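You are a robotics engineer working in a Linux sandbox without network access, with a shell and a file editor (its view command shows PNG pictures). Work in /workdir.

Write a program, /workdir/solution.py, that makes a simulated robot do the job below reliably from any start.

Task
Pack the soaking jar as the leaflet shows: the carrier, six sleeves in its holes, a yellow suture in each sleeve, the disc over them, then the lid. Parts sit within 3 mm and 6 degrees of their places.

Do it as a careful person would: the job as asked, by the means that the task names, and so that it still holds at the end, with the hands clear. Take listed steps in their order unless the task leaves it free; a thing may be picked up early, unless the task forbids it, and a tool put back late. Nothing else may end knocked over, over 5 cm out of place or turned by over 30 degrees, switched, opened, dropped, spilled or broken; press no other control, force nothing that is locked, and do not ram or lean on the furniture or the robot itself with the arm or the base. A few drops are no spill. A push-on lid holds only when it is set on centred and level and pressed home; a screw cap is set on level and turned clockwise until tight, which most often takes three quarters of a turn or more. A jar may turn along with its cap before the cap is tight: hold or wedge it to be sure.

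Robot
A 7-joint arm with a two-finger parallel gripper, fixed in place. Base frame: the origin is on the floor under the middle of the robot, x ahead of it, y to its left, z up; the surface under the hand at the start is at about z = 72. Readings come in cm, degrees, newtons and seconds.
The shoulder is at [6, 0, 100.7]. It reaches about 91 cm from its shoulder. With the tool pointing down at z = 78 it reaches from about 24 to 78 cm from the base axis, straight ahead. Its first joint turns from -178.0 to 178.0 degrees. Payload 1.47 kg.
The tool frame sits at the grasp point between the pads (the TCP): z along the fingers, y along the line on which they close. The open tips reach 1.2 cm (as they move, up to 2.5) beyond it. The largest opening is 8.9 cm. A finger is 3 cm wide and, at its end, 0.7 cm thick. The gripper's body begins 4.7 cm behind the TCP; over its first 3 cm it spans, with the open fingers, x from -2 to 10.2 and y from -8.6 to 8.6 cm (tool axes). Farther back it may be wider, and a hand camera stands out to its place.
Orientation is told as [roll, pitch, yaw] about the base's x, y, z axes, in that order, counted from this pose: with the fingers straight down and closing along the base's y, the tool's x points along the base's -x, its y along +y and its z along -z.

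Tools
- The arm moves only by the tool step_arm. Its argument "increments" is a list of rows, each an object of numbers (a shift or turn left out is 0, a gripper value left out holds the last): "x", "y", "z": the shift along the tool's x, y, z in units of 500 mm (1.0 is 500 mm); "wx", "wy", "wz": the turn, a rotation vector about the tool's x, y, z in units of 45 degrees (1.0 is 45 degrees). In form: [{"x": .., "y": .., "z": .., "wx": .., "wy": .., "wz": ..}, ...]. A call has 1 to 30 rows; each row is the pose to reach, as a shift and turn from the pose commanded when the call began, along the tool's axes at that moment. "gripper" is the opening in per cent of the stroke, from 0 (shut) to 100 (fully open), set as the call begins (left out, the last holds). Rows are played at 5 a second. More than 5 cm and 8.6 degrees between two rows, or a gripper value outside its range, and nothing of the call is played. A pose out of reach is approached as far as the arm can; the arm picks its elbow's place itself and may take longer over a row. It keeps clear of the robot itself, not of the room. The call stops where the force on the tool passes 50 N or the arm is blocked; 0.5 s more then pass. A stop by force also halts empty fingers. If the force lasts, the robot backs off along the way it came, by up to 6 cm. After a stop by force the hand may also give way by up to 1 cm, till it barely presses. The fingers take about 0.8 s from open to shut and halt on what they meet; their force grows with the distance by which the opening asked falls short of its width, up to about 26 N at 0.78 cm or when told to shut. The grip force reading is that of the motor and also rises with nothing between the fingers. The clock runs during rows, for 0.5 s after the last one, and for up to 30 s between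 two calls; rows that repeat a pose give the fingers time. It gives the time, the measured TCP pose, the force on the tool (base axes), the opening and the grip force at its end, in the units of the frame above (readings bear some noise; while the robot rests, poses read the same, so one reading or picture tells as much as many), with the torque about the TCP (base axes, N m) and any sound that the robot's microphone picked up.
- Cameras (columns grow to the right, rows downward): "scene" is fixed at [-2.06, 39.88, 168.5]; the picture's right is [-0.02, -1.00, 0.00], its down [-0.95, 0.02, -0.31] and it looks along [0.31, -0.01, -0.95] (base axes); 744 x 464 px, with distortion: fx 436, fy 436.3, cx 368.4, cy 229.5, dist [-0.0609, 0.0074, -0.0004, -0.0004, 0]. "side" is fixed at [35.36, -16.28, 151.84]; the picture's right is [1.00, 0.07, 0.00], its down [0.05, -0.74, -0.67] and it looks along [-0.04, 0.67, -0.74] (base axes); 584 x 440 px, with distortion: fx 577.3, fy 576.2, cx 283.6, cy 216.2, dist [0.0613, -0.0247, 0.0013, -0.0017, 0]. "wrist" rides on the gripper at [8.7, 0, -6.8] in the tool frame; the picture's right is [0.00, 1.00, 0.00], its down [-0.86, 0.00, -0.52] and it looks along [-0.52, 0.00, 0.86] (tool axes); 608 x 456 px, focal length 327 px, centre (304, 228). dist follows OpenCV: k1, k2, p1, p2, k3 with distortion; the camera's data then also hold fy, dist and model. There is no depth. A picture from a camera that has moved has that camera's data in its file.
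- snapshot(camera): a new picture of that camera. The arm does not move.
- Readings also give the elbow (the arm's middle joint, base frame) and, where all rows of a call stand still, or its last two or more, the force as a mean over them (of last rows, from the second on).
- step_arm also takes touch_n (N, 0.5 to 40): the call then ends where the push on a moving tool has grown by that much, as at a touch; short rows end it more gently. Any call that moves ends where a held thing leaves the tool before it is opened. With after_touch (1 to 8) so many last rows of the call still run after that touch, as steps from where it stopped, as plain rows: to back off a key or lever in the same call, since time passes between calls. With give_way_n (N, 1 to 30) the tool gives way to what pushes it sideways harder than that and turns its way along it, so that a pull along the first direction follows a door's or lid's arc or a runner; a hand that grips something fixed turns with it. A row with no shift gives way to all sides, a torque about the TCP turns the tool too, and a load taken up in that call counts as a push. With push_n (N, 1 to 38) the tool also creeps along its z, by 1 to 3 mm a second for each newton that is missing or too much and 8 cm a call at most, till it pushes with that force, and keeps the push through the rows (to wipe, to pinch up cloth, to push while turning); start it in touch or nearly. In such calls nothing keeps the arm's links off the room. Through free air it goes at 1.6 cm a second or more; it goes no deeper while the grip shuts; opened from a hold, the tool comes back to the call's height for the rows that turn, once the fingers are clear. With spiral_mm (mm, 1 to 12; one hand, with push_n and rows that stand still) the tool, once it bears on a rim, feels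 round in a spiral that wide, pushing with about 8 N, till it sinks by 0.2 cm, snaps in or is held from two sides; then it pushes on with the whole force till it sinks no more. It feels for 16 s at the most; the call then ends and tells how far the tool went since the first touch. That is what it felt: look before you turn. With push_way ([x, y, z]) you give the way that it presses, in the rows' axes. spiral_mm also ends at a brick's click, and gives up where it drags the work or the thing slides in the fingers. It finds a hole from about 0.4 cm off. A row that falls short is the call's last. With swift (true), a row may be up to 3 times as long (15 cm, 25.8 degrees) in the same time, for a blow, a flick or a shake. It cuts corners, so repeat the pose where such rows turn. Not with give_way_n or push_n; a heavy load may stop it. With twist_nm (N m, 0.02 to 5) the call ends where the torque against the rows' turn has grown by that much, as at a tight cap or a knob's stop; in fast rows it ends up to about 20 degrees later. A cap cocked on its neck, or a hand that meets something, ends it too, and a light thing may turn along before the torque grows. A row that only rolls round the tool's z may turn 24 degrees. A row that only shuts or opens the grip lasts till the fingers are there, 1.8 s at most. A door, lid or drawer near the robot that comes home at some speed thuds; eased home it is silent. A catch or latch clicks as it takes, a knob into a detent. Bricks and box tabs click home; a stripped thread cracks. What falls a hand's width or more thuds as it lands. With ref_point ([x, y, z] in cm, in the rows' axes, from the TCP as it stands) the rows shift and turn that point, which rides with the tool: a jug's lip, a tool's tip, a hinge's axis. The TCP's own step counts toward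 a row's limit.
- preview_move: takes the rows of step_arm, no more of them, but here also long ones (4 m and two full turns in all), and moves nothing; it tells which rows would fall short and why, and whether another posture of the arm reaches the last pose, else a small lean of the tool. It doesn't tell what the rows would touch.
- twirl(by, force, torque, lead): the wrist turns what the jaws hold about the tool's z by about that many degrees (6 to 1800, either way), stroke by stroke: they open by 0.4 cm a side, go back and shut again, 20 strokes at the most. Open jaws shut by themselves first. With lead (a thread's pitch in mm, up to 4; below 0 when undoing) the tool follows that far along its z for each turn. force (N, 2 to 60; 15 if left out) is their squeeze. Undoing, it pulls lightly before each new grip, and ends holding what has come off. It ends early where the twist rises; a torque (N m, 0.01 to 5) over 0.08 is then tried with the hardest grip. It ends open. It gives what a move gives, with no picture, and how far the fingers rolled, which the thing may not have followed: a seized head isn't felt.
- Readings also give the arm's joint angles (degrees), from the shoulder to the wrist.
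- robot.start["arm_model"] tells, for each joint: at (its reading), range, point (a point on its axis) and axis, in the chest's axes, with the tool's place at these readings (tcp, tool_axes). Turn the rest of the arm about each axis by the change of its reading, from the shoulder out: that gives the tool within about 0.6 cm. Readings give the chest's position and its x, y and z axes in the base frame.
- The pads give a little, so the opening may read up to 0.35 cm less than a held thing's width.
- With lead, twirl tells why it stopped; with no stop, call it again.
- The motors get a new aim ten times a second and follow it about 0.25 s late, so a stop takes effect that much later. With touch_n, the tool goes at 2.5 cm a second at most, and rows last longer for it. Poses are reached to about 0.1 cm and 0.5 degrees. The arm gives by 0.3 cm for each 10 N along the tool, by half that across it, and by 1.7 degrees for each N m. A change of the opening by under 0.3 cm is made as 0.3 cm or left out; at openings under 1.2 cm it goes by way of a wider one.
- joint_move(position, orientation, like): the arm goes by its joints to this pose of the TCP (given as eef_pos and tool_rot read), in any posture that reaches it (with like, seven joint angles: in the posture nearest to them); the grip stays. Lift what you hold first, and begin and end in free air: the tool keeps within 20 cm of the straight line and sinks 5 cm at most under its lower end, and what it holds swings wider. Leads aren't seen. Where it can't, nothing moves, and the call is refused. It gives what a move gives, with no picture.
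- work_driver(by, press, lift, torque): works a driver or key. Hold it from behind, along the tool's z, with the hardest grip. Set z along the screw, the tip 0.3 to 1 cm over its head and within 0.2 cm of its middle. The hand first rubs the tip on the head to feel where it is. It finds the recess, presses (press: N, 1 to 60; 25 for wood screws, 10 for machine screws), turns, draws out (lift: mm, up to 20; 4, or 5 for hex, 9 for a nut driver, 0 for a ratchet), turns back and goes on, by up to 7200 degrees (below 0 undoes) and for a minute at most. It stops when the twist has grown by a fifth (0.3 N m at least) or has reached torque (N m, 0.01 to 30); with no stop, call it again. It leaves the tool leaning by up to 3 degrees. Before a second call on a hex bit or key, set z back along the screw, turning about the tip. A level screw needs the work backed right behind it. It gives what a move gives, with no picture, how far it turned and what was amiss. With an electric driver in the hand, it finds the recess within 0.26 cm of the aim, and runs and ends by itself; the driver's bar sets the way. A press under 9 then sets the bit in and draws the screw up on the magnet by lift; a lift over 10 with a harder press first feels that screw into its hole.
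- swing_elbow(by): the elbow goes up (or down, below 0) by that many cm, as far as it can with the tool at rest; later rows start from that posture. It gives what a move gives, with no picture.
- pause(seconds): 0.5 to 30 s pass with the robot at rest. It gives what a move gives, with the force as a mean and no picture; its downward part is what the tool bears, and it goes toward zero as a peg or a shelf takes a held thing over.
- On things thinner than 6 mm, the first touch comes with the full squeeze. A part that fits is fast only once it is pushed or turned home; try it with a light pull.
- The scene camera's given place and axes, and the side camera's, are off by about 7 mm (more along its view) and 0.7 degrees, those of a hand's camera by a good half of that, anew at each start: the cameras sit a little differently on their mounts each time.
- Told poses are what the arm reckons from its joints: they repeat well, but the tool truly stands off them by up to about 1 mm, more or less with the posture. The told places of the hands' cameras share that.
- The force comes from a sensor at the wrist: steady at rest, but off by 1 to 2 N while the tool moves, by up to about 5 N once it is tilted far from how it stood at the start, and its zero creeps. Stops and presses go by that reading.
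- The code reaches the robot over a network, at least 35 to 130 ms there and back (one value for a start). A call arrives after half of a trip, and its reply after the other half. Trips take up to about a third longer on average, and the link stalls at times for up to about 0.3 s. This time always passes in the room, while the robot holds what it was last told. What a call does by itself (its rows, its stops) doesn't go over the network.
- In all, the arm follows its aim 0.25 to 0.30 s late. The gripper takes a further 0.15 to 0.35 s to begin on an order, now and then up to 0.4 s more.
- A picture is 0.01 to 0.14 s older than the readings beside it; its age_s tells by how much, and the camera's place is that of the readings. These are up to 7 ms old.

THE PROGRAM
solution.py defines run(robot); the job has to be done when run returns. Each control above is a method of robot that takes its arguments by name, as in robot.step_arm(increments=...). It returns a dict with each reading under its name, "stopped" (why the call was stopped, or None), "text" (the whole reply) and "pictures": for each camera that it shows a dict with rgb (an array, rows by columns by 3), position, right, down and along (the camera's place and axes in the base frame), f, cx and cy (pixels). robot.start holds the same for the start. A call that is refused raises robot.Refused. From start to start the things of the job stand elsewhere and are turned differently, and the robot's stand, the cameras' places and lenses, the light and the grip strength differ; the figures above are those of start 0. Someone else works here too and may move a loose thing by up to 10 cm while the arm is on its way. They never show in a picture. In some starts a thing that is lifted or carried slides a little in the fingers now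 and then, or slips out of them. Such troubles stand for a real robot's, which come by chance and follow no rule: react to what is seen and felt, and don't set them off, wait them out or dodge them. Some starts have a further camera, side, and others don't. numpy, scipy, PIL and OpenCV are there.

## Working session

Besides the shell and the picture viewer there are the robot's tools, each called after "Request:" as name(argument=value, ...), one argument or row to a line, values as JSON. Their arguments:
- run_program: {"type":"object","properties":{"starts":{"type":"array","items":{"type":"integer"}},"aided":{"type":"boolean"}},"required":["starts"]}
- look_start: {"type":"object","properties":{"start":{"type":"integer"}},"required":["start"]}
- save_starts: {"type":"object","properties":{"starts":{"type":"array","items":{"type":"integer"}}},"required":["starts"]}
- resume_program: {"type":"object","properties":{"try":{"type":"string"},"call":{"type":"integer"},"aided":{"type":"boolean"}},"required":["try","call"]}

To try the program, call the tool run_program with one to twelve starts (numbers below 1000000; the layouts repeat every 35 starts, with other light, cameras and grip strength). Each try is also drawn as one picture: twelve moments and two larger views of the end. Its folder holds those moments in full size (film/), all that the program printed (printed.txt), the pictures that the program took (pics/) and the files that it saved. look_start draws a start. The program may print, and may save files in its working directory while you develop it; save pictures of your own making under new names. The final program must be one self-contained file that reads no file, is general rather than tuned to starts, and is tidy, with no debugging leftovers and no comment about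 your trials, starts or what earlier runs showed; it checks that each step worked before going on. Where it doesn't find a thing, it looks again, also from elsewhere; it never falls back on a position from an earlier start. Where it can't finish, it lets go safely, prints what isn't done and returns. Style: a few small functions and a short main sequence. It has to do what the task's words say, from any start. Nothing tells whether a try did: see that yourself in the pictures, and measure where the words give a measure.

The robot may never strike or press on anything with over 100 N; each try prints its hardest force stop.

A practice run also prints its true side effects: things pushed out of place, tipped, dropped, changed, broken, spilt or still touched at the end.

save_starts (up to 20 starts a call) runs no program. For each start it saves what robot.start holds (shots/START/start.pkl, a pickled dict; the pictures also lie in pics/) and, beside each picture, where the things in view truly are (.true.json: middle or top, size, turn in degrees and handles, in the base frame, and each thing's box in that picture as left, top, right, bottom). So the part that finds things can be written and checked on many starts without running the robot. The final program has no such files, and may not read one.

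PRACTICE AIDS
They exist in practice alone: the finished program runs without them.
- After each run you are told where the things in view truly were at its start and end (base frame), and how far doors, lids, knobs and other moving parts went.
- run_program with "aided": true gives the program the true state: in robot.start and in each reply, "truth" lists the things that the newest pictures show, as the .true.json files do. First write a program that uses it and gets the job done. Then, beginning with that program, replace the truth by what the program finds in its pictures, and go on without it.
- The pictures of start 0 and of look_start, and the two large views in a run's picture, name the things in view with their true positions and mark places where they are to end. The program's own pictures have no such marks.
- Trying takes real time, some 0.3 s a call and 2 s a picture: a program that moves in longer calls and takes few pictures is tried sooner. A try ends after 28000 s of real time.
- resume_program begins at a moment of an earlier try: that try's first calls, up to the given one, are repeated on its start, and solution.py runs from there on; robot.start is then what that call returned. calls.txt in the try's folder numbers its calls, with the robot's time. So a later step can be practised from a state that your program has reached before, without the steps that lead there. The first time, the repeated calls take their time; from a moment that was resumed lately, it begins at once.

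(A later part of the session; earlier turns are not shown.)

Request:
run_program(
  starts=[12,14,18,22,23,26,27,28,29,32,33,34],
  aided=true,
)

```text
start 12: the program ran to its end; ended at 687 s after 337 calls; force stops 0; side effects: none; picture: runs/022_start12/film.png
truly, at the start (base frame, cm): suture carrier middle [20.8, 40.1, 77.5], turned -40.0 degrees; needle sleeve middle [3.4, 56.5, 75.5], turned -39.0 degrees; needle sleeve middle [5.7, 54.6, 75.5], turned -39.0 degrees; needle sleeve middle [8.0, 52.7, 75.5], turned -39.0 degrees; needle sleeve middle [10.4, 50.9, 75.5], turned -39.0 degrees; needle sleeve middle [12.7, 49.0, 75.5], turned -39.0 degrees; needle sleeve middle [15.0, 47.1, 75.5], turned -39.0 degrees; suture hank middle [29.8, 29.7, 75.7], turned -27.0 degrees; suture hank middle [32.5, 28.4, 75.7], turned -27.0 degrees; suture hank middle [35.1, 27.0, 75.7], turned -27.0 degrees; suture hank middle [37.8, 25.7, 75.7], turned -27.0 degrees; suture hank middle [40.5, 24.3, 75.7], turned -27.0 degrees; hold-down disc middle [24.8, 55.4, 72.8], turned 68.0 degrees; glass soaking jar middle [41.7, 48.6, 76.0], turned -163.0 degrees; domed lid middle [54.0, 30.3, 75.5], turned -100.0 degrees; suture packet middle [57.1, 9.0, 72.8], turned 46.0 degrees
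truly, at the end (base frame, cm): suture carrier middle [41.7, 48.4, 78.1], turned -177.0 degrees; needle sleeve middle [38.8, 48.2, 76.0], turned 25.0 degrees; needle sleeve middle [40.4, 45.8, 76.0], turned 111.0 degrees; needle sleeve middle [43.0, 50.9, 76.0], turned -20.0 degrees; needle sleeve middle [40.2, 50.8, 76.0], turned -65.0 degrees; needle sleeve middle [43.3, 45.9, 76.0], turned 115.0 degrees; needle sleeve middle [44.6, 48.5, 76.0], turned -20.0 degrees; hold-down disc middle [41.8, 48.4, 80.8], turned 25.0 degrees; glass soaking jar middle [41.7, 48.6, 76.0], turned -163.0 degrees; domed lid middle [41.9, 48.6, 82.7], turned -114.0 degrees; hank block middle [33.6, 27.8, 73.4], turned -26.0 degrees; leaflet middle [51.2, 69.5, 85.3], turned -44.0 degrees; sleeve block middle [9.1, 51.6, 73.4], turned -40.0 degrees; swab packet middle [66.3, 18.2, 72.8], turned 43.0 degrees
truly, parts that move: white mailer left inner wall turns from 90 (shut) to 0 (open) degrees: 0 at the start, 0 to 0 on the way, 0 at the end; white mailer left wall top turns from 90 (shut) to 0 (open) degrees: 0 at the start, 0 to 0 on the way, 0 at the end; white mailer left outer wall turns from 90 (shut) to 0 (open) degrees: -0 at the start, -0 to -0 on the way, -0 at the end; white mailer left back ear turns from 90 (shut) to 0 (open) degrees: 0 at the start, 0 to 0 on the way, 0 at the end
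  45.6 #9 c25 EVENT travel True -104.20 [0.05 0.07 0.01]
 147.8 #18 c70 EVENT blocked sleeve [0.08 0.03 0.75]
 151.8 #18 c73 EVENT blocked sleeve [0.09 0.09 0.71]
 447.2 #41 c218 EVENT travel True 101.30 [-0.    0.02 -0.06]
 614.2 #52 c294 EVENT travel True 70.80 [0.03 0.01 0.05]
real 1230 s, 60 pictures

start 14: the program ran to its end; ended at 697 s after 365 calls; force stops 0; side effects: none; picture: runs/022_start14/film.png
truly, at the start (base frame, cm): suture carrier middle [28.5, 54.0, 77.5], turned -32.0 degrees; needle sleeve middle [9.4, 75.5, 75.5], turned -61.0 degrees; needle sleeve middle [10.9, 72.8, 75.5], turned -61.0 degrees; needle sleeve middle [12.3, 70.2, 75.5], turned -61.0 degrees; needle sleeve middle [13.8, 67.6, 75.5], turned -61.0 degrees; needle sleeve middle [15.3, 65.0, 75.5], turned -61.0 degrees; needle sleeve middle [16.7, 62.3, 75.5], turned -61.0 degrees; suture hank middle [35.5, 45.3, 75.7], turned -49.0 degrees; suture hank middle [37.5, 43.0, 75.7], turned -49.0 degrees; suture hank middle [39.5, 40.8, 75.7], turned -49.0 degrees; suture hank middle [41.5, 38.5, 75.7], turned -49.0 degrees; suture hank middle [43.4, 36.3, 75.7], turned -49.0 degrees; suture hank middle [45.4, 34.0, 75.7], turned -49.0 degrees; hold-down disc middle [22.5, 77.1, 72.8], turned -91.0 degrees; glass soaking jar middle [39.3, 62.0, 76.0], turned 137.0 degrees; domed lid middle [51.1, 47.2, 75.5], turned 25.0 degrees
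truly, at the end (base frame, cm): suture carrier middle [39.4, 62.0, 78.1], turned -61.0 degrees; needle sleeve middle [42.3, 61.9, 76.0], turned -144.0 degrees; needle sleeve middle [36.5, 62.1, 76.0], turned 6.0 degrees; needle sleeve middle [40.8, 59.4, 76.0], turned -82.0 degrees; needle sleeve middle [37.9, 59.5, 76.0], turned -129.0 degrees; needle sleeve middle [40.9, 64.5, 76.0], turned -23.0 degrees; needle sleeve middle [38.0, 64.6, 76.0], turned -46.0 degrees; suture hank middle [38.4, 60.6, 76.2], turned 113.0 degrees; suture hank middle [36.5, 62.1, 76.4], turned 96.0 degrees; suture hank middle [38.0, 64.5, 76.4], turned 26.0 degrees; suture hank middle [40.8, 59.4, 76.5], turned -16.0 degrees; suture hank middle [40.9, 64.5, 76.4], turned -114.0 degrees; suture hank middle [42.3, 61.9, 76.4], turned -113.0 degrees; hold-down disc middle [22.5, 77.1, 72.8], turned -91.0 degrees; glass soaking jar middle [39.3, 62.0, 76.0], turned 137.0 degrees; domed lid middle [51.1, 47.2, 75.5], turned 25.0 degrees
 320.5 #35 c165 EVENT not there suture <0.38 [59.65 21.52 72.6 ] 0.9>
 412.7 #42 c211 EVENT stop stopped in row 5: the held thing left the tool; the commanded pose is  [35.55, 45.56, 87.4] [-0.5, -0.4, -0.5]
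 412.7 #42 c211 EVENT slip suture [35.55 45.37 79.87]
The suture slipped out of the fingers.
 528.4 #53 c269 EVENT not there suture <0.28 [62.63 18.59 72.6 ] 0.1>
 557.5 #55 c285 EVENT blocked suture [0.03 0.01 3.81]
 590.4 #61 c303 EVENT not there suture <0.32 [59.71 21.51 72.6 ] 1.3>
 593.4 #62 c305 EVENT not there suture <0.31 [62.63 18.57 72.6 ] -0.4>
 602.6 #62 c307 EVENT travel False 157.80 [10.46 -5.44 -0.99]
 602.6 #62 c307 EVENT straighten 157.80 157.80
 605.5 #63 c309 EVENT straighten 63.10 63.10
 627.4 #68 c320 EVENT not there suture <0.31 [59.73 21.35 72.6 ] 0.3>
 633.9 #69 c322 EVENT not there suture <0.32 [62.65 18.56 72.6 ] 1.2>
 636.3 #70 c324 EVENT not there suture <0.37 [61.56 23.37 72.6 ] 1.7>
 674.8 #80 c346 EVENT straighten 50.50 50.50
Stopped: cannot find or grip the suture. Not done: suture, disc, lid.
real 1119 s, 89 pictures

start 18: the program ran to its end; ended at 768 s after 406 calls; force stops 0; side effects: none; picture: runs/022_start18/film.png
truly, at the start (base frame, cm): suture carrier middle [19.9, 63.2, 77.5], turned -155.0 degrees; needle sleeve middle [14.6, 51.3, 75.5], turned -54.0 degrees; needle sleeve middle [16.4, 48.9, 75.5], turned -54.0 degrees; needle sleeve middle [18.1, 46.4, 75.5], turned -54.0 degrees; needle sleeve middle [19.9, 44.0, 75.5], turned -54.0 degrees; needle sleeve middle [21.6, 41.5, 75.5], turned -54.0 degrees; needle sleeve middle [23.4, 39.1, 75.5], turned -54.0 degrees; suture hank middle [32.3, 33.7, 75.7], turned -36.0 degrees; suture hank middle [34.8, 32.0, 75.7], turned -36.0 degrees; suture hank middle [37.2, 30.2, 75.7], turned -36.0 degrees; suture hank middle [39.6, 28.5, 75.7], turned -36.0 degrees; suture hank middle [42.1, 26.7, 75.7], turned -36.0 degrees; suture hank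 middle [44.5, 25.0, 75.7], turned -36.0 degrees; hold-down disc middle [31.3, 70.4, 72.8], turned 152.0 degrees; glass soaking jar middle [35.6, 49.3, 76.0], turned 119.0 degrees; domed lid middle [53.4, 32.8, 75.5], turned -164.0 degrees
truly, at the end (base frame, cm): suture carrier middle [35.5, 49.4, 78.1], turned -149.0 degrees; needle sleeve middle [33.0, 47.9, 76.0], turned 8.0 degrees; needle sleeve middle [35.5, 46.5, 76.0], turned -129.0 degrees; needle sleeve middle [35.4, 52.3, 76.0], turned 16.0 degrees; needle sleeve middle [37.9, 50.9, 76.0], turned -127.0 degrees; needle sleeve middle [38.0, 48.0, 76.0], turned 142.0 degrees; needle sleeve middle [32.9, 50.8, 76.0], turned -119.0 degrees; suture hank middle [35.4, 52.2, 76.4], turned -123.0 degrees; suture hank middle [32.9, 50.9, 76.4], turned -67.0 degrees; suture hank middle [38.0, 48.0, 76.4], turned 10.0 degrees; suture hank middle [33.0, 47.9, 76.4], turned 8.0 degrees; hold-down disc middle [35.5, 49.5, 80.8], turned 164.0 degrees; glass soaking jar middle [35.5, 49.4, 76.0], turned 118.0 degrees; domed lid middle [35.4, 49.6, 82.7], turned -175.0 degrees; sleeve block middle [19.0, 45.4, 73.4], turned -54.0 degrees; hank block middle [38.4, 29.5, 73.4], turned -36.0 degrees
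truly, parts that move: white mailer left inner wall turns from 90 (shut) to 0 (open) degrees: 0 at the start, 0 to 0 on the way, 0 at the end
  44.6 #9 c23 EVENT travel True -104.90 [ 0.24  0.13 -0.19]
 140.4 #18 c65 EVENT blocked sleeve [0.02 0.01 0.56]
 144.6 #18 c68 EVENT blocked sleeve [0.21 0.08 0.76]
 149.1 #18 c71 EVENT blocked sleeve [-0.16 -0.06  0.56]
 155.8 #18 c76 EVENT blocked sleeve [0.03 0.15 0.86]
 162.5 #18 c81 EVENT blocked sleeve [ 0.05 -0.22  0.77]
 166.8 #18 c84 EVENT blocked sleeve [-0.18  0.08  0.64]
 170.9 #18 c87 EVENT blocked sleeve [ 0.14 -0.03  0.77]
 175.1 #18 c90 EVENT blocked sleeve [0.25 0.13 0.87]
 180.8 #18 c94 EVENT blocked sleeve [-0.29 -0.1   0.66]
 187.5 #18 c99 EVENT blocked sleeve [0.   0.34 0.92]
 228.3 #21 c122 EVENT blocked sleeve [-0.01  0.03  0.77]
 233.8 #21 c126 EVENT blocked sleeve [0.   0.12 0.75]
 279.6 #24 c150 EVENT blocked sleeve [-0.01 -0.07  0.55]
 591.8 #48 c303 EVENT blocked suture [ 0.03 -0.    3.86]
 615.3 #49 c314 EVENT travel True 77.20 [0.05 0.03 0.  ]
 689.3 #56 c353 EVENT centre [ 0.42 -0.03  0.6 ]
 706.6 #57 c366 EVENT centre [-0.2   0.08  0.6 ]
 749.8 #60 c393 EVENT blocked lid [ 0.06 -0.03  0.8 ]
 754.0 #60 c396 EVENT blocked lid [0.18 0.24 0.78]
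real 1251 s, 62 pictures

start 22: the program ran to its end; ended at 740 s after 366 calls; force stops 0; side effects: none; picture: runs/022_start22/film.png
truly, at the start (base frame, cm): suture carrier middle [22.8, 46.4, 77.5], turned -68.0 degrees; needle sleeve middle [1.5, 68.4, 75.5], turned -52.0 degrees; needle sleeve middle [3.3, 66.1, 75.5], turned -52.0 degrees; needle sleeve middle [5.2, 63.7, 75.5], turned -52.0 degrees; needle sleeve middle [7.0, 61.3, 75.5], turned -52.0 degrees; needle sleeve middle [8.9, 59.0, 75.5], turned -52.0 degrees; needle sleeve middle [10.7, 56.6, 75.5], turned -52.0 degrees; suture hank middle [35.1, 42.8, 75.7], turned -67.0 degrees; suture hank middle [36.3, 40.0, 75.7], turned -67.0 degrees; suture hank middle [37.5, 37.3, 75.7], turned -67.0 degrees; suture hank middle [38.7, 34.5, 75.7], turned -67.0 degrees; suture hank middle [39.9, 31.7, 75.7], turned -67.0 degrees; suture hank middle [41.0, 29.0, 75.7], turned -67.0 degrees; hold-down disc middle [24.7, 76.1, 72.8], turned -169.0 degrees; glass soaking jar middle [29.7, 60.8, 76.0], turned 13.0 degrees; domed lid middle [46.0, 48.5, 75.5], turned 165.0 degrees
truly, at the end (base frame, cm): suture carrier middle [29.7, 60.8, 78.1], turned -149.0 degrees; needle sleeve middle [32.2, 59.4, 76.0], turned -173.0 degrees; needle sleeve middle [29.7, 57.9, 76.0], turned 144.0 degrees; needle sleeve middle [27.1, 62.2, 76.0], turned 54.0 degrees; needle sleeve middle [27.2, 59.3, 76.0], turned 44.0 degrees; needle sleeve middle [32.1, 62.3, 76.0], turned -20.0 degrees; needle sleeve middle [29.6, 63.7, 76.0], turned 9.0 degrees; suture hank middle [29.5, 63.6, 76.4], turned -85.0 degrees; suture hank middle [29.7, 57.9, 76.4], turned 131.0 degrees; suture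 hank middle [27.1, 62.2, 76.4], turned 33.0 degrees; suture hank middle [27.1, 59.3, 76.4], turned 169.0 degrees; suture hank middle [32.2, 59.4, 76.4], turned -32.0 degrees; suture hank middle [32.1, 62.3, 76.5], turned 27.0 degrees; hold-down disc middle [29.6, 60.8, 80.8], turned -127.0 degrees; glass soaking jar middle [29.7, 60.8, 76.0], turned 13.0 degrees; domed lid middle [29.5, 60.8, 82.7], turned 163.0 degrees
 144.3 #19 c66 EVENT stop stopped in row 11: the arm was blocked (arm near the robot's body); th [4.55, 58.14, 87.56] [-2.5, 0.0, 0.0]
 144.3 #19 c66 EVENT travel False -18.20 [ 1.67 -0.42  0.08]
 606.3 #53 c292 EVENT not there disc <0.90 [24.64 76.   72.  ] 11.1>
 673.4 #61 c326 EVENT centre [-0.26 -0.05  0.6 ]
 689.1 #62 c337 EVENT centre [-0.12  0.16  0.6 ]
real 1271 s, 67 pictures

start 23: the program ran to its end; ended at 701 s after 362 calls; force stops 0; side effects: none; picture: runs/022_start23/film.png
truly, at the start (base frame, cm): suture carrier middle [30.7, 45.5, 77.5], turned -44.0 degrees; needle sleeve middle [8.8, 61.0, 75.5], turned -46.0 degrees; needle sleeve middle [10.9, 58.8, 75.5], turned -46.0 degrees; needle sleeve middle [13.0, 56.7, 75.5], turned -46.0 degrees; needle sleeve middle [15.1, 54.5, 75.5], turned -46.0 degrees; needle sleeve middle [17.1, 52.3, 75.5], turned -46.0 degrees; needle sleeve middle [19.2, 50.2, 75.5], turned -46.0 degrees; suture hank middle [40.4, 33.9, 75.7], turned -52.0 degrees; suture hank middle [42.3, 31.6, 75.7], turned -52.0 degrees; suture hank middle [44.1, 29.2, 75.7], turned -52.0 degrees; suture hank middle [46.0, 26.8, 75.7], turned -52.0 degrees; suture hank middle [47.8, 24.5, 75.7], turned -52.0 degrees; suture hank middle [49.7, 22.1, 75.7], turned -52.0 degrees; hold-down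 disc middle [20.1, 74.2, 72.8], turned 79.0 degrees; glass soaking jar middle [27.4, 63.0, 76.0], turned 128.0 degrees; domed lid middle [49.9, 48.8, 75.5], turned 137.0 degrees
truly, at the end (base frame, cm): suture carrier middle [27.4, 63.1, 78.1], turned -94.0 degrees; needle sleeve middle [24.9, 64.7, 76.0], turned -21.0 degrees; needle sleeve middle [29.7, 61.5, 76.0], turned -165.0 degrees; needle sleeve middle [27.6, 66.0, 76.0], turned -15.0 degrees; needle sleeve middle [30.0, 64.3, 76.0], turned -117.0 degrees; needle sleeve middle [27.2, 60.2, 76.0], turned -72.0 degrees; needle sleeve middle [24.8, 61.8, 76.0], turned 107.0 degrees; suture hank middle [30.0, 64.3, 76.4], turned -121.0 degrees; suture hank middle [24.8, 61.8, 76.4], turned 146.0 degrees; suture hank middle [25.0, 64.7, 76.4], turned 111.0 degrees; suture hank middle [27.6, 66.0, 76.4], turned -105.0 degrees; hold-down disc middle [27.4, 63.0, 80.8], turned 81.0 degrees; glass soaking jar middle [27.4, 63.0, 76.0], turned 128.0 degrees; domed lid middle [27.4, 63.1, 82.7], turned 161.0 degrees; sleeve block middle [14.1, 55.4, 73.4], turned -46.0 degrees; leaflet middle [62.0, 67.3, 85.3], turned -51.0 degrees
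 597.6 #56 c301 EVENT centre [ 0.14 -0.09  0.6 ]
 613.7 #57 c312 EVENT centre [ 0.15 -0.02  0.6 ]
 647.0 #59 c334 EVENT not there lid <0.78 [49.96 48.75 72.  ] 2.8>
real 1143 s, 67 pictures

start 26: the program ran to its end; ended at 832 s after 418 calls; force stops 0; side effects: none; picture: runs/022_start26/film.png
truly, at the start (base frame, cm): suture carrier middle [29.6, 41.2, 77.5], turned 32.0 degrees; needle sleeve middle [9.7, 56.9, 75.5], turned -42.0 degrees; needle sleeve middle [12.0, 54.9, 75.5], turned -42.0 degrees; needle sleeve middle [14.2, 52.9, 75.5], turned -42.0 degrees; needle sleeve middle [16.4, 50.9, 75.5], turned -42.0 degrees; needle sleeve middle [18.7, 48.9, 75.5], turned -42.0 degrees; needle sleeve middle [20.9, 46.9, 75.5], turned -42.0 degrees; suture hank middle [40.8, 35.9, 75.7], turned -70.0 degrees; suture hank middle [41.8, 33.1, 75.7], turned -70.0 degrees; suture hank middle [42.8, 30.3, 75.7], turned -70.0 degrees; suture hank middle [43.8, 27.5, 75.7], turned -70.0 degrees; suture hank middle [44.9, 24.6, 75.7], turned -70.0 degrees; suture hank middle [45.9, 21.8, 75.7], turned -70.0 degrees; hold-down disc middle [22.4, 61.1, 72.8], turned 37.0 degrees; glass soaking jar middle [43.3, 50.6, 76.0], turned 27.0 degrees; domed lid middle [60.2, 36.6, 75.5], turned 16.0 degrees
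truly, at the end (base frame, cm): suture carrier middle [43.5, 50.8, 78.1], turned -62.0 degrees; needle sleeve middle [42.0, 48.4, 76.0], turned -86.0 degrees; needle sleeve middle [40.6, 50.9, 76.0], turned 94.0 degrees; needle sleeve middle [46.4, 50.6, 76.0], turned -85.0 degrees; needle sleeve middle [44.9, 48.2, 76.0], turned 172.0 degrees; needle sleeve middle [42.2, 53.3, 76.0], turned 39.0 degrees; needle sleeve middle [45.0, 53.2, 76.0], turned 5.0 degrees; suture hank middle [45.1, 53.2, 76.5], turned -119.0 degrees; suture hank middle [41.8, 33.1, 75.7], turned -70.0 degrees; suture hank middle [42.8, 30.3, 75.7], turned -70.0 degrees; suture hank middle [42.2, 53.3, 76.4], turned 37.0 degrees; suture hank middle [37.7, 22.5, 72.2], turned 103.0 degrees; suture hank middle [45.9, 21.9, 75.7], turned -70.0 degrees; hold-down disc middle [22.4, 61.1, 72.8], turned 37.0 degrees; glass soaking jar middle [43.3, 50.7, 76.0], turned 27.0 degrees; domed lid middle [60.2, 36.6, 75.5], turned 16.0 degrees
94.5 #42 c240 EVENT blocked suture [-0.12 -0.21  0.88]
 503.5 #42 c245 EVENT blocked suture [-0.05  0.29  0.87]
 511.3 #42 c249 EVENT blocked suture [ 0.13 -0.23  0.85]
 518.9 #42 c253 EVENT blocked suture [0.59 0.06 0.87]
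 528.3 #42 c258 EVENT blocked suture [-0.53  0.06  0.85]
 533.0 #42 c261 EVENT blocked suture [0.35 0.48 3.79]
 540.8 #42 c265 EVENT blocked suture [-0.29 -0.4   0.86]
 548.8 #42 c269 EVENT blocked suture [-0.16  0.51  0.86]
 555.5 #42 c272 EVENT blocked suture [ 0.27 -0.49  0.82]
 570.9 #43 c280 EVENT blocked suture [-0.03  0.07  0.83]
 578.0 #43 c285 EVENT blocked suture [0.28 0.05 3.78]
 586.8 #43 c290 EVENT blocked suture [-0.36 -0.06  0.83]
 594.4 #43 c294 EVENT blocked suture [0.15 0.3  0.83]
 601.0 #43 c297 EVENT blocked suture [-0.05 -0.26  0.82]
 607.5 #43 c300 EVENT blocked suture [-0.14  0.18  0.82]
 614.0 #43 c303 EVENT blocked suture [ 0.13 -0.18  0.81]
 618.6 #43 c306 EVENT blocked suture [0.51 0.2  3.74]
 626.5 #43 c310 EVENT blocked suture [-0.58 -0.08  0.79]
 635.7 #43 c315 EVENT blocked suture [0.19 0.65 0.78]
 642.5 #43 c318 EVENT blocked suture [-0.23 -0.44  0.77]
 651.7 #43 c323 EVENT blocked suture [-0.35  0.43  0.78]
 661.0 #43 c328 EVENT blocked suture [ 0.32 -0.41  0.77]
 677.8 #44 c337 EVENT blocked suture [-0.06 -0.03  0.77]
 684.3 #44 c340 EVENT blocked suture [ 0.24 -0.02  0.77]
 693.5 #44 c345 EVENT blocked suture [-0.25 -0.03  0.77]
 701.4 #44 c349 EVENT blocked suture [0.15 0.32 0.74]
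 708.0 #44 c352 EVENT blocked suture [-0.04 -0.27  0.74]
 717.0 #44 c357 EVENT blocked suture [-0.17  0.2   0.69]
 723.7 #44 c360 EVENT blocked suture [ 0.2  -0.22  0.7 ]
 731.7 #44 c364 EVENT blocked suture [0.49 0.06 0.75]
 741.1 #44 c369 EVENT blocked suture [-0.57 -0.05  0.68]
 748.1 #44 c372 EVENT blocked suture [0.24 0.53 0.66]
 755.1 #44 c375 EVENT blocked suture [-0.14 -0.44  0.66]
 762.0 #44 c378 EVENT blocked suture [-0.34  0.43  0.66]
 769.1 #44 c381 EVENT blocked suture [ 0.42 -0.32  0.63]
Stopped: the suture does not go in. Not done: suture, disc, lid.
 782.2 #44 c386 EVENT blocked suture [0.03 0.04 1.62]
 786.6 #44 c389 EVENT blocked suture [0.28 0.   1.55]
 791.1 #44 c392 EVENT blocked suture [-0.24 -0.08  1.52]
 795.7 #44 c395 EVENT blocked suture [0.14 0.26 1.47]
 801.6 #44 c399 EVENT blocked suture [-0.09 -0.3   1.38]
 807.5 #44 c403 EVENT blocked suture [-0.15  0.18  1.36]
 812.1 #44 c406 EVENT blocked suture [ 0.27 -0.12  1.32]
 819.5 #44 c411 EVENT blocked suture [0.48 0.13 1.21]
real 1480 s, 45 pictures

start 27: the program ran to its end; ended at 607 s after 320 calls; force stops 0; side effects: none; picture: runs/022_start27/film.png
truly, at the start (base frame, cm): suture carrier middle [30.5, 46.0, 77.5], turned -114.0 degrees; needle sleeve middle [10.7, 73.8, 75.5], turned -30.0 degrees; needle sleeve middle [13.3, 72.3, 75.5], turned -30.0 degrees; needle sleeve middle [15.9, 70.8, 75.5], turned -30.0 degrees; needle sleeve middle [18.5, 69.2, 75.5], turned -30.0 degrees; needle sleeve middle [21.1, 67.7, 75.5], turned -30.0 degrees; needle sleeve middle [23.7, 66.2, 75.5], turned -30.0 degrees; suture hank middle [38.8, 38.4, 75.7], turned -28.0 degrees; suture hank middle [41.4, 37.0, 75.7], turned -28.0 degrees; suture hank middle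 [44.1, 35.6, 75.7], turned -28.0 degrees; suture hank middle [46.7, 34.2, 75.7], turned -28.0 degrees; suture hank middle [49.4, 32.8, 75.7], turned -28.0 degrees; suture hank middle [52.0, 31.4, 75.7], turned -28.0 degrees; hold-down disc middle [36.0, 74.9, 72.8], turned 170.0 degrees; glass soaking jar middle [42.9, 57.5, 76.0], turned -74.0 degrees; domed lid middle [63.0, 50.2, 75.5], turned 64.0 degrees
truly, at the end (base frame, cm): suture carrier middle [43.0, 57.6, 78.1], turned -173.0 degrees; needle sleeve middle [44.2, 60.3, 76.0], turned -60.0 degrees; needle sleeve middle [45.9, 57.9, 76.0], turned -84.0 degrees; needle sleeve middle [41.9, 54.9, 76.0], turned -67.0 degrees; needle sleeve middle [44.7, 55.3, 76.0], turned -122.0 degrees; needle sleeve middle [40.1, 57.2, 76.0], turned 63.0 degrees; needle sleeve middle [41.3, 59.9, 76.0], turned 30.0 degrees; suture hank middle [40.1, 57.3, 76.5], turned 51.0 degrees; suture hank middle [45.9, 58.0, 76.5], turned -83.0 degrees; suture hank middle [41.3, 59.9, 76.5], turned -3.0 degrees; suture hank middle [44.1, 60.3, 76.4], turned -24.0 degrees; suture hank middle [44.7, 55.3, 76.4], turned -153.0 degrees; suture hank middle [41.9, 54.9, 76.4], turned -41.0 degrees; hold-down disc middle [43.0, 57.5, 80.8], turned -175.0 degrees; glass soaking jar middle [42.9, 57.5, 76.0], turned -74.0 degrees; domed lid middle [42.9, 57.7, 82.7], turned 80.0 degrees
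  44.8 #9 c23 EVENT travel True -106.10 [-0.14 -0.05  0.21]
 487.6 #48 c251 EVENT blocked suture [0.03 0.04 3.86]
real 1114 s, 60 pictures

start 28: the program ran to its end; ended at 735 s after 373 calls; force stops 0; side effects: none; picture: runs/022_start28/film.png
truly, at the start (base frame, cm): suture carrier middle [32.0, 36.1, 77.5], turned -66.0 degrees; needle sleeve middle [11.7, 54.5, 75.5], turned -49.0 degrees; needle sleeve middle [13.6, 52.3, 75.5], turned -49.0 degrees; needle sleeve middle [15.6, 50.0, 75.5], turned -49.0 degrees; needle sleeve middle [17.6, 47.8, 75.5], turned -49.0 degrees; needle sleeve middle [19.6, 45.5, 75.5], turned -49.0 degrees; needle sleeve middle [21.6, 43.3, 75.5], turned -49.0 degrees; suture hank middle [40.2, 24.4, 75.7], turned -27.0 degrees; suture hank middle [42.9, 23.0, 75.7], turned -27.0 degrees; suture hank middle [45.6, 21.7, 75.7], turned -27.0 degrees; suture hank middle [48.3, 20.3, 75.7], turned -27.0 degrees; suture hank middle [51.0, 19.0, 75.7], turned -27.0 degrees; suture hank middle [53.6, 17.6, 75.7], turned -27.0 degrees; hold-down disc middle [37.4, 58.2, 72.8], turned 163.0 degrees; glass soaking jar middle [48.5, 48.0, 76.0], turned 172.0 degrees; domed lid middle [61.5, 31.2, 75.5], turned -155.0 degrees
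truly, at the end (base frame, cm): suture carrier middle [48.4, 48.0, 78.1], turned 176.0 degrees; needle sleeve middle [49.7, 45.4, 76.0], turned 158.0 degrees; needle sleeve middle [45.5, 48.2, 76.0], turned -161.0 degrees; needle sleeve middle [46.8, 45.6, 76.0], turned 113.0 degrees; needle sleeve middle [51.3, 47.9, 76.0], turned -69.0 degrees; needle sleeve middle [47.0, 50.7, 76.0], turned 65.0 degrees; needle sleeve middle [50.0, 50.5, 76.0], turned 24.0 degrees; suture hank middle [45.5, 48.2, 76.4], turned -39.0 degrees; suture hank middle [46.8, 45.7, 76.4], turned 89.0 degrees; suture hank middle [51.3, 47.9, 76.4], turned 95.0 degrees; suture hank middle [49.6, 45.4, 76.4], turned 175.0 degrees; suture hank middle [49.9, 50.5, 76.4], turned -55.0 degrees; hold-down disc middle [48.3, 48.0, 80.8], turned 125.0 degrees; glass soaking jar middle [48.4, 48.0, 76.0], turned 172.0 degrees; domed lid middle [48.4, 48.1, 82.7], turned -157.0 degrees; hank block middle [46.8, 21.0, 73.4], turned -28.0 degrees
 415.1 #39 c203 EVENT blocked suture [-0.04  0.05  3.82]
 423.7 #39 c208 EVENT blocked suture [0.   0.3  0.87]
 546.9 #48 c266 EVENT blocked suture [-0.04  0.01  3.84]
 562.9 #50 c275 EVENT not there suture <0.17 [69.14 10.42 72.6 ] -0.8>
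 568.9 #50 c276 EVENT travel True 72.60 [0.03 0.   0.  ]
 606.1 #52 c294 EVENT blocked suture [-0.02  0.02  3.86]
 664.8 #57 c326 EVENT centre [-0.17  0.15  0.6 ]
 678.9 #58 c337 EVENT centre [0.07 0.16 0.6 ]
real 1165 s, 63 pictures

start 29: the program ran to its end; ended at 824 s after 444 calls; force stops 0; side effects: none; picture: runs/022_start29/film.png
truly, at the start (base frame, cm): suture carrier middle [35.7, 47.8, 77.5], turned 30.0 degrees; needle sleeve middle [14.8, 63.4, 75.5], turned -32.0 degrees; needle sleeve middle [17.3, 61.8, 75.5], turned -32.0 degrees; needle sleeve middle [19.9, 60.2, 75.5], turned -32.0 degrees; needle sleeve middle [22.4, 58.7, 75.5], turned -32.0 degrees; needle sleeve middle [25.0, 57.1, 75.5], turned -32.0 degrees; needle sleeve middle [27.5, 55.5, 75.5], turned -32.0 degrees; suture hank middle [46.8, 35.5, 75.7], turned -42.0 degrees; suture hank middle [49.0, 33.5, 75.7], turned -42.0 degrees; suture hank middle [51.2, 31.5, 75.7], turned -42.0 degrees; suture hank middle [53.5, 29.5, 75.7], turned -42.0 degrees; suture hank middle [55.7, 27.5, 75.7], turned -42.0 degrees; suture hank middle [57.9, 25.5, 75.7], turned -42.0 degrees; hold-down disc middle [41.9, 68.2, 72.8], turned -133.0 degrees; glass soaking jar middle [51.7, 60.0, 76.0], turned 12.0 degrees; domed lid middle [63.1, 41.6, 75.5], turned -110.0 degrees
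truly, at the end (base frame, cm): suture carrier middle [51.7, 60.0, 78.1], turned -5.0 degrees; needle sleeve middle [53.3, 62.4, 76.0], turned -116.0 degrees; needle sleeve middle [48.8, 60.3, 76.0], turned -147.0 degrees; needle sleeve middle [54.6, 59.8, 76.0], turned -83.0 degrees; needle sleeve middle [50.0, 57.7, 76.0], turned -106.0 degrees; needle sleeve middle [52.9, 57.4, 76.0], turned -28.0 degrees; needle sleeve middle [50.5, 62.7, 76.0], turned 23.0 degrees; suture hank middle [48.9, 60.3, 76.5], turned -104.0 degrees; suture hank middle [50.5, 62.7, 76.4], turned 49.0 degrees; suture hank middle [53.3, 62.4, 76.5], turned 31.0 degrees; suture hank middle [49.6, 60.0, 76.2], turned 146.0 degrees; suture hank middle [54.6, 59.7, 76.5], turned -90.0 degrees; suture hank middle [52.9, 57.4, 76.4], turned -9.0 degrees; hold-down disc middle [41.9, 68.2, 72.8], turned -133.0 degrees; glass soaking jar middle [51.8, 60.0, 76.0], turned 12.0 degrees; domed lid middle [63.1, 41.6, 75.5], turned -110.0 degrees
 277.0 #29 c144 EVENT straighten 69.50 -26.00
 360.0 #36 c188 EVENT blocked suture [0.01 0.03 0.88]
 368.6 #36 c193 EVENT blocked suture [0.3  0.25 0.86]
 376.1 #36 c197 EVENT blocked suture [-0.18 -0.23  0.88]
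 382.9 #36 c202 EVENT blocked suture [-0.03  0.37  3.82]
 391.4 #36 c207 EVENT blocked suture [ 0.07 -0.22  0.89]
 397.7 #36 c210 EVENT blocked suture [-0.19  0.08  0.87]
 406.4 #36 c215 EVENT blocked suture [ 0.23 -0.13  0.88]
 412.7 #36 c218 EVENT blocked suture [0.47 0.44 0.86]
 419.1 #36 c221 EVENT blocked suture [-0.4  -0.36  0.86]
 426.0 #36 c226 EVENT blocked suture [-0.11  0.57  3.81]
 433.4 #36 c230 EVENT blocked suture [ 0.12 -0.55  0.84]
 442.1 #36 c235 EVENT blocked suture [-0.57  0.18  0.86]
 449.9 #36 c239 EVENT blocked suture [ 0.56 -0.24  0.83]
 463.3 #37 c246 EVENT blocked suture [-0.   -0.03  0.85]
 471.9 #37 c251 EVENT blocked suture [0.11 0.24 0.76]
 478.3 #37 c254 EVENT blocked suture [-0.18 -0.17  0.71]
 487.3 #37 c259 EVENT blocked suture [-0.06  0.29  0.69]
 493.9 #37 c262 EVENT blocked suture [ 0.11 -0.27  0.61]
 500.6 #37 c265 EVENT blocked suture [-0.23  0.07  0.58]
 509.7 #37 c270 EVENT blocked suture [0.35 0.07 0.54]
 516.3 #37 c273 EVENT blocked suture [0.28 0.41 0.52]
 522.8 #37 c278 EVENT blocked suture [-0.39 -0.4   4.53]
 529.4 #37 c281 EVENT blocked suture [-0.2   0.53  0.49]
 536.4 #37 c284 EVENT blocked suture [ 0.22 -0.42  0.46]
 763.9 #63 c405 EVENT not there suture <0.30 [66.71 14.55 72.6 ] 0.3>
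Stopped: cannot find or grip the suture. Not done: suture, disc, lid.
real 1339 s, 82 pictures

start 32: the program ran to its end; ended at 722 s after 393 calls; force stops 0; side effects: none; picture: runs/022_start32/film.png
truly, at the start (base frame, cm): suture carrier middle [33.5, 49.3, 77.5], turned -23.0 degrees; needle sleeve middle [18.7, 73.3, 75.5], turned -53.0 degrees; needle sleeve middle [20.5, 70.9, 75.5], turned -53.0 degrees; needle sleeve middle [22.3, 68.5, 75.5], turned -53.0 degrees; needle sleeve middle [24.1, 66.0, 75.5], turned -53.0 degrees; needle sleeve middle [25.9, 63.6, 75.5], turned -53.0 degrees; needle sleeve middle [27.7, 61.2, 75.5], turned -53.0 degrees; suture hank middle [43.4, 40.4, 75.7], turned -60.0 degrees; suture hank middle [44.9, 37.8, 75.7], turned -60.0 degrees; suture hank middle [46.4, 35.3, 75.7], turned -60.0 degrees; suture hank middle [47.9, 32.7, 75.7], turned -60.0 degrees; suture hank middle [49.4, 30.1, 75.7], turned -60.0 degrees; suture hank middle [51.0, 27.5, 75.7], turned -60.0 degrees; hold-down disc middle [35.9, 68.4, 72.8], turned 35.0 degrees; glass soaking jar middle [48.5, 60.6, 76.0], turned 98.0 degrees; domed lid middle [60.3, 41.4, 75.5], turned -142.0 degrees
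truly, at the end (base frame, cm): suture carrier middle [48.5, 60.7, 78.1], turned -59.0 degrees; needle sleeve middle [51.4, 60.7, 76.0], turned -114.0 degrees; needle sleeve middle [49.9, 63.2, 76.0], turned -21.0 degrees; needle sleeve middle [47.0, 63.2, 76.0], turned 7.0 degrees; needle sleeve middle [45.6, 60.7, 76.0], turned -139.0 degrees; needle sleeve middle [47.1, 58.2, 76.0], turned -82.0 degrees; needle sleeve middle [50.0, 58.2, 76.0], turned -37.0 degrees; suture hank middle [45.7, 60.7, 76.4], turned -134.0 degrees; suture hank middle [50.0, 58.3, 76.5], turned -45.0 degrees; suture hank middle [51.4, 60.8, 76.4], turned -35.0 degrees; suture hank middle [50.0, 63.2, 76.4], turned -21.0 degrees; suture hank middle [47.0, 63.2, 76.4], turned -42.0 degrees; suture hank middle [47.0, 58.2, 76.5], turned -75.0 degrees; hold-down disc middle [48.5, 60.8, 80.8], turned 23.0 degrees; glass soaking jar middle [48.6, 60.7, 76.0], turned 97.0 degrees; domed lid middle [48.6, 60.8, 82.7], turned -121.0 degrees
 137.4 #18 c67 EVENT blocked sleeve [-0.02 -0.04  0.52]
 141.6 #18 c70 EVENT blocked sleeve [0.08 0.17 0.73]
 286.1 #30 c149 EVENT blocked sleeve [0.   0.03 0.53]
 299.4 #30 c158 EVENT straighten -50.10 -30.60
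 333.1 #33 c176 EVENT blocked sleeve [0.06 0.   0.55]
 337.3 #33 c179 EVENT blocked sleeve [0.05 0.2  0.71]
 343.9 #33 c184 EVENT blocked sleeve [ 0.02 -0.08  0.56]
 348.2 #33 c187 EVENT blocked sleeve [-0.08  0.12  0.76]
 455.1 #42 c245 EVENT blocked suture [ 0.04 -0.01  0.9 ]
 462.5 #42 c249 EVENT blocked suture [-0.06  0.28  0.91]
 469.9 #42 c253 EVENT blocked suture [ 0.15 -0.25  0.91]
 476.0 #42 c256 EVENT blocked suture [-0.26  0.1   0.91]
 484.6 #42 c261 EVENT blocked suture [ 0.29 -0.1   0.91]
 493.2 #42 c266 EVENT blocked suture [-0.17 -0.21  0.9 ]
 498.8 #42 c270 EVENT blocked suture [0.17 0.29 3.84]
 506.0 #42 c274 EVENT blocked suture [-0.17  0.58  0.9 ]
 514.9 #42 c279 EVENT blocked suture [ 0.2  -0.44  0.9 ]
 522.5 #42 c283 EVENT blocked suture [-0.53  0.11  0.88]
 531.5 #42 c288 EVENT blocked suture [ 0.54 -0.17  0.9 ]
 540.4 #42 c293 EVENT blocked suture [-0.29 -0.24  0.9 ]
real 1238 s, 60 pictures

start 33: the program ran to its end; ended at 678 s after 344 calls; force stops 0; side effects: none; picture: runs/022_start33/film.png
truly, at the start (base frame, cm): suture carrier middle [23.7, 45.6, 77.5], turned -135.0 degrees; needle sleeve middle [4.5, 73.2, 75.5], turned -70.0 degrees; needle sleeve middle [5.5, 70.4, 75.5], turned -70.0 degrees; needle sleeve middle [6.5, 67.6, 75.5], turned -70.0 degrees; needle sleeve middle [7.5, 64.7, 75.5], turned -70.0 degrees; needle sleeve middle [8.5, 61.9, 75.5], turned -70.0 degrees; needle sleeve middle [9.5, 59.1, 75.5], turned -70.0 degrees; suture hank middle [33.3, 40.0, 75.7], turned -49.0 degrees; suture hank middle [35.3, 37.7, 75.7], turned -49.0 degrees; suture hank middle [37.2, 35.5, 75.7], turned -49.0 degrees; suture hank middle [39.2, 33.2, 75.7], turned -49.0 degrees; suture hank middle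 [41.2, 31.0, 75.7], turned -49.0 degrees; suture hank middle [43.1, 28.7, 75.7], turned -49.0 degrees; hold-down disc middle [24.1, 72.2, 72.8], turned -27.0 degrees; glass soaking jar middle [33.9, 57.2, 76.0], turned -44.0 degrees; domed lid middle [45.3, 49.0, 75.5], turned -49.0 degrees
truly, at the end (base frame, cm): suture carrier middle [33.9, 57.2, 78.1], turned -60.0 degrees; needle sleeve middle [32.4, 54.6, 76.0], turned 52.0 degrees; needle sleeve middle [31.0, 57.1, 76.0], turned 49.0 degrees; needle sleeve middle [32.4, 59.7, 76.0], turned 7.0 degrees; needle sleeve middle [36.7, 57.1, 76.0], turned -59.0 degrees; needle sleeve middle [35.3, 59.7, 76.0], turned -38.0 degrees; needle sleeve middle [35.3, 54.7, 76.0], turned -173.0 degrees; suture hank middle [32.4, 54.7, 76.5], turned -172.0 degrees; suture hank middle [32.4, 59.7, 76.4], turned 101.0 degrees; suture hank middle [35.2, 54.7, 76.4], turned 143.0 degrees; suture hank middle [35.3, 59.7, 76.4], turned -36.0 degrees; suture hank middle [36.7, 57.2, 76.4], turned -151.0 degrees; suture hank middle [30.9, 57.1, 76.4], turned 2.0 degrees; hold-down disc middle [33.9, 57.2, 80.8], turned -40.0 degrees; glass soaking jar middle [33.9, 57.2, 76.0], turned -44.0 degrees; domed lid middle [34.0, 57.2, 82.7], turned -56.0 degrees
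  45.8 #9 c23 EVENT travel True -91.90 [-0.2  -0.17  0.07]
 376.5 #37 c187 EVENT travel True 72.40 [-0.07 -0.01 -0.02]
 488.0 #45 c241 EVENT blocked suture [-0.02  0.09  3.83]
 504.7 #47 c250 EVENT not there suture <0.28 [61.93 17.84 72.6 ] 0.3>
 531.5 #49 c264 EVENT blocked suture [-0.06  0.01  3.8 ]
 631.3 #57 c315 EVENT centre [0.18 0.08 0.6 ]
real 1157 s, 62 pictures

start 34: the program ran to its end; ended at 623 s after 332 calls; force stops 0; side effects: none; picture: runs/022_start34/film.png
truly, at the start (base frame, cm): suture carrier middle [24.1, 48.9, 77.5], turned -82.0 degrees; needle sleeve middle [4.7, 70.8, 75.5], turned -56.0 degrees; needle sleeve middle [6.4, 68.3, 75.5], turned -56.0 degrees; needle sleeve middle [8.1, 65.9, 75.5], turned -56.0 degrees; needle sleeve middle [9.8, 63.4, 75.5], turned -56.0 degrees; needle sleeve middle [11.5, 60.9, 75.5], turned -56.0 degrees; needle sleeve middle [13.1, 58.4, 75.5], turned -56.0 degrees; suture hank middle [36.7, 43.1, 75.7], turned -46.0 degrees; suture hank middle [38.8, 41.0, 75.7], turned -46.0 degrees; suture hank middle [40.9, 38.8, 75.7], turned -46.0 degrees; suture hank middle [43.0, 36.7, 75.7], turned -46.0 degrees; suture hank middle [45.1, 34.5, 75.7], turned -46.0 degrees; suture hank middle [47.1, 32.4, 75.7], turned -46.0 degrees; hold-down disc middle [18.0, 76.0, 72.8], turned -62.0 degrees; glass soaking jar middle [32.2, 68.7, 76.0], turned 163.0 degrees; domed lid middle [40.3, 54.6, 75.5], turned 43.0 degrees
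truly, at the end (base frame, cm): suture carrier middle [32.2, 68.8, 78.1], turned -27.0 degrees; needle sleeve middle [29.8, 67.2, 76.0], turned -140.0 degrees; needle sleeve middle [32.4, 65.8, 76.0], turned -95.0 degrees; needle sleeve middle [34.7, 70.3, 76.0], turned -31.0 degrees; needle sleeve middle [29.7, 70.1, 76.0], turned -13.0 degrees; needle sleeve middle [32.1, 71.7, 76.0], turned -6.0 degrees; needle sleeve middle [34.8, 67.4, 76.0], turned -155.0 degrees; suture hank middle [29.6, 70.1, 76.5], turned -27.0 degrees; suture hank middle [34.7, 70.4, 76.4], turned 2.0 degrees; suture hank middle [32.3, 65.9, 76.5], turned -28.0 degrees; suture hank middle [32.1, 71.7, 76.4], turned -61.0 degrees; suture hank middle [29.8, 67.1, 76.4], turned -87.0 degrees; suture hank middle [34.8, 67.5, 76.5], turned -33.0 degrees; hold-down disc middle [32.3, 68.8, 80.8], turned -74.0 degrees; glass soaking jar middle [32.2, 68.7, 76.0], turned 163.0 degrees; domed lid middle [32.1, 68.7, 82.7], turned 40.0 degrees
 240.5 #27 c123 EVENT blocked sleeve [-0.03 -0.01  0.45]
 244.6 #27 c126 EVENT blocked sleeve [ 0.21 -0.04  0.73]
 290.5 #30 c150 EVENT blocked sleeve [ 0.09 -0.01  0.76]
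 294.6 #30 c153 EVENT blocked sleeve [0.05 0.13 0.79]
 326.0 #32 c171 EVENT straighten 53.50 29.10
real 1071 s, 60 pictures
```

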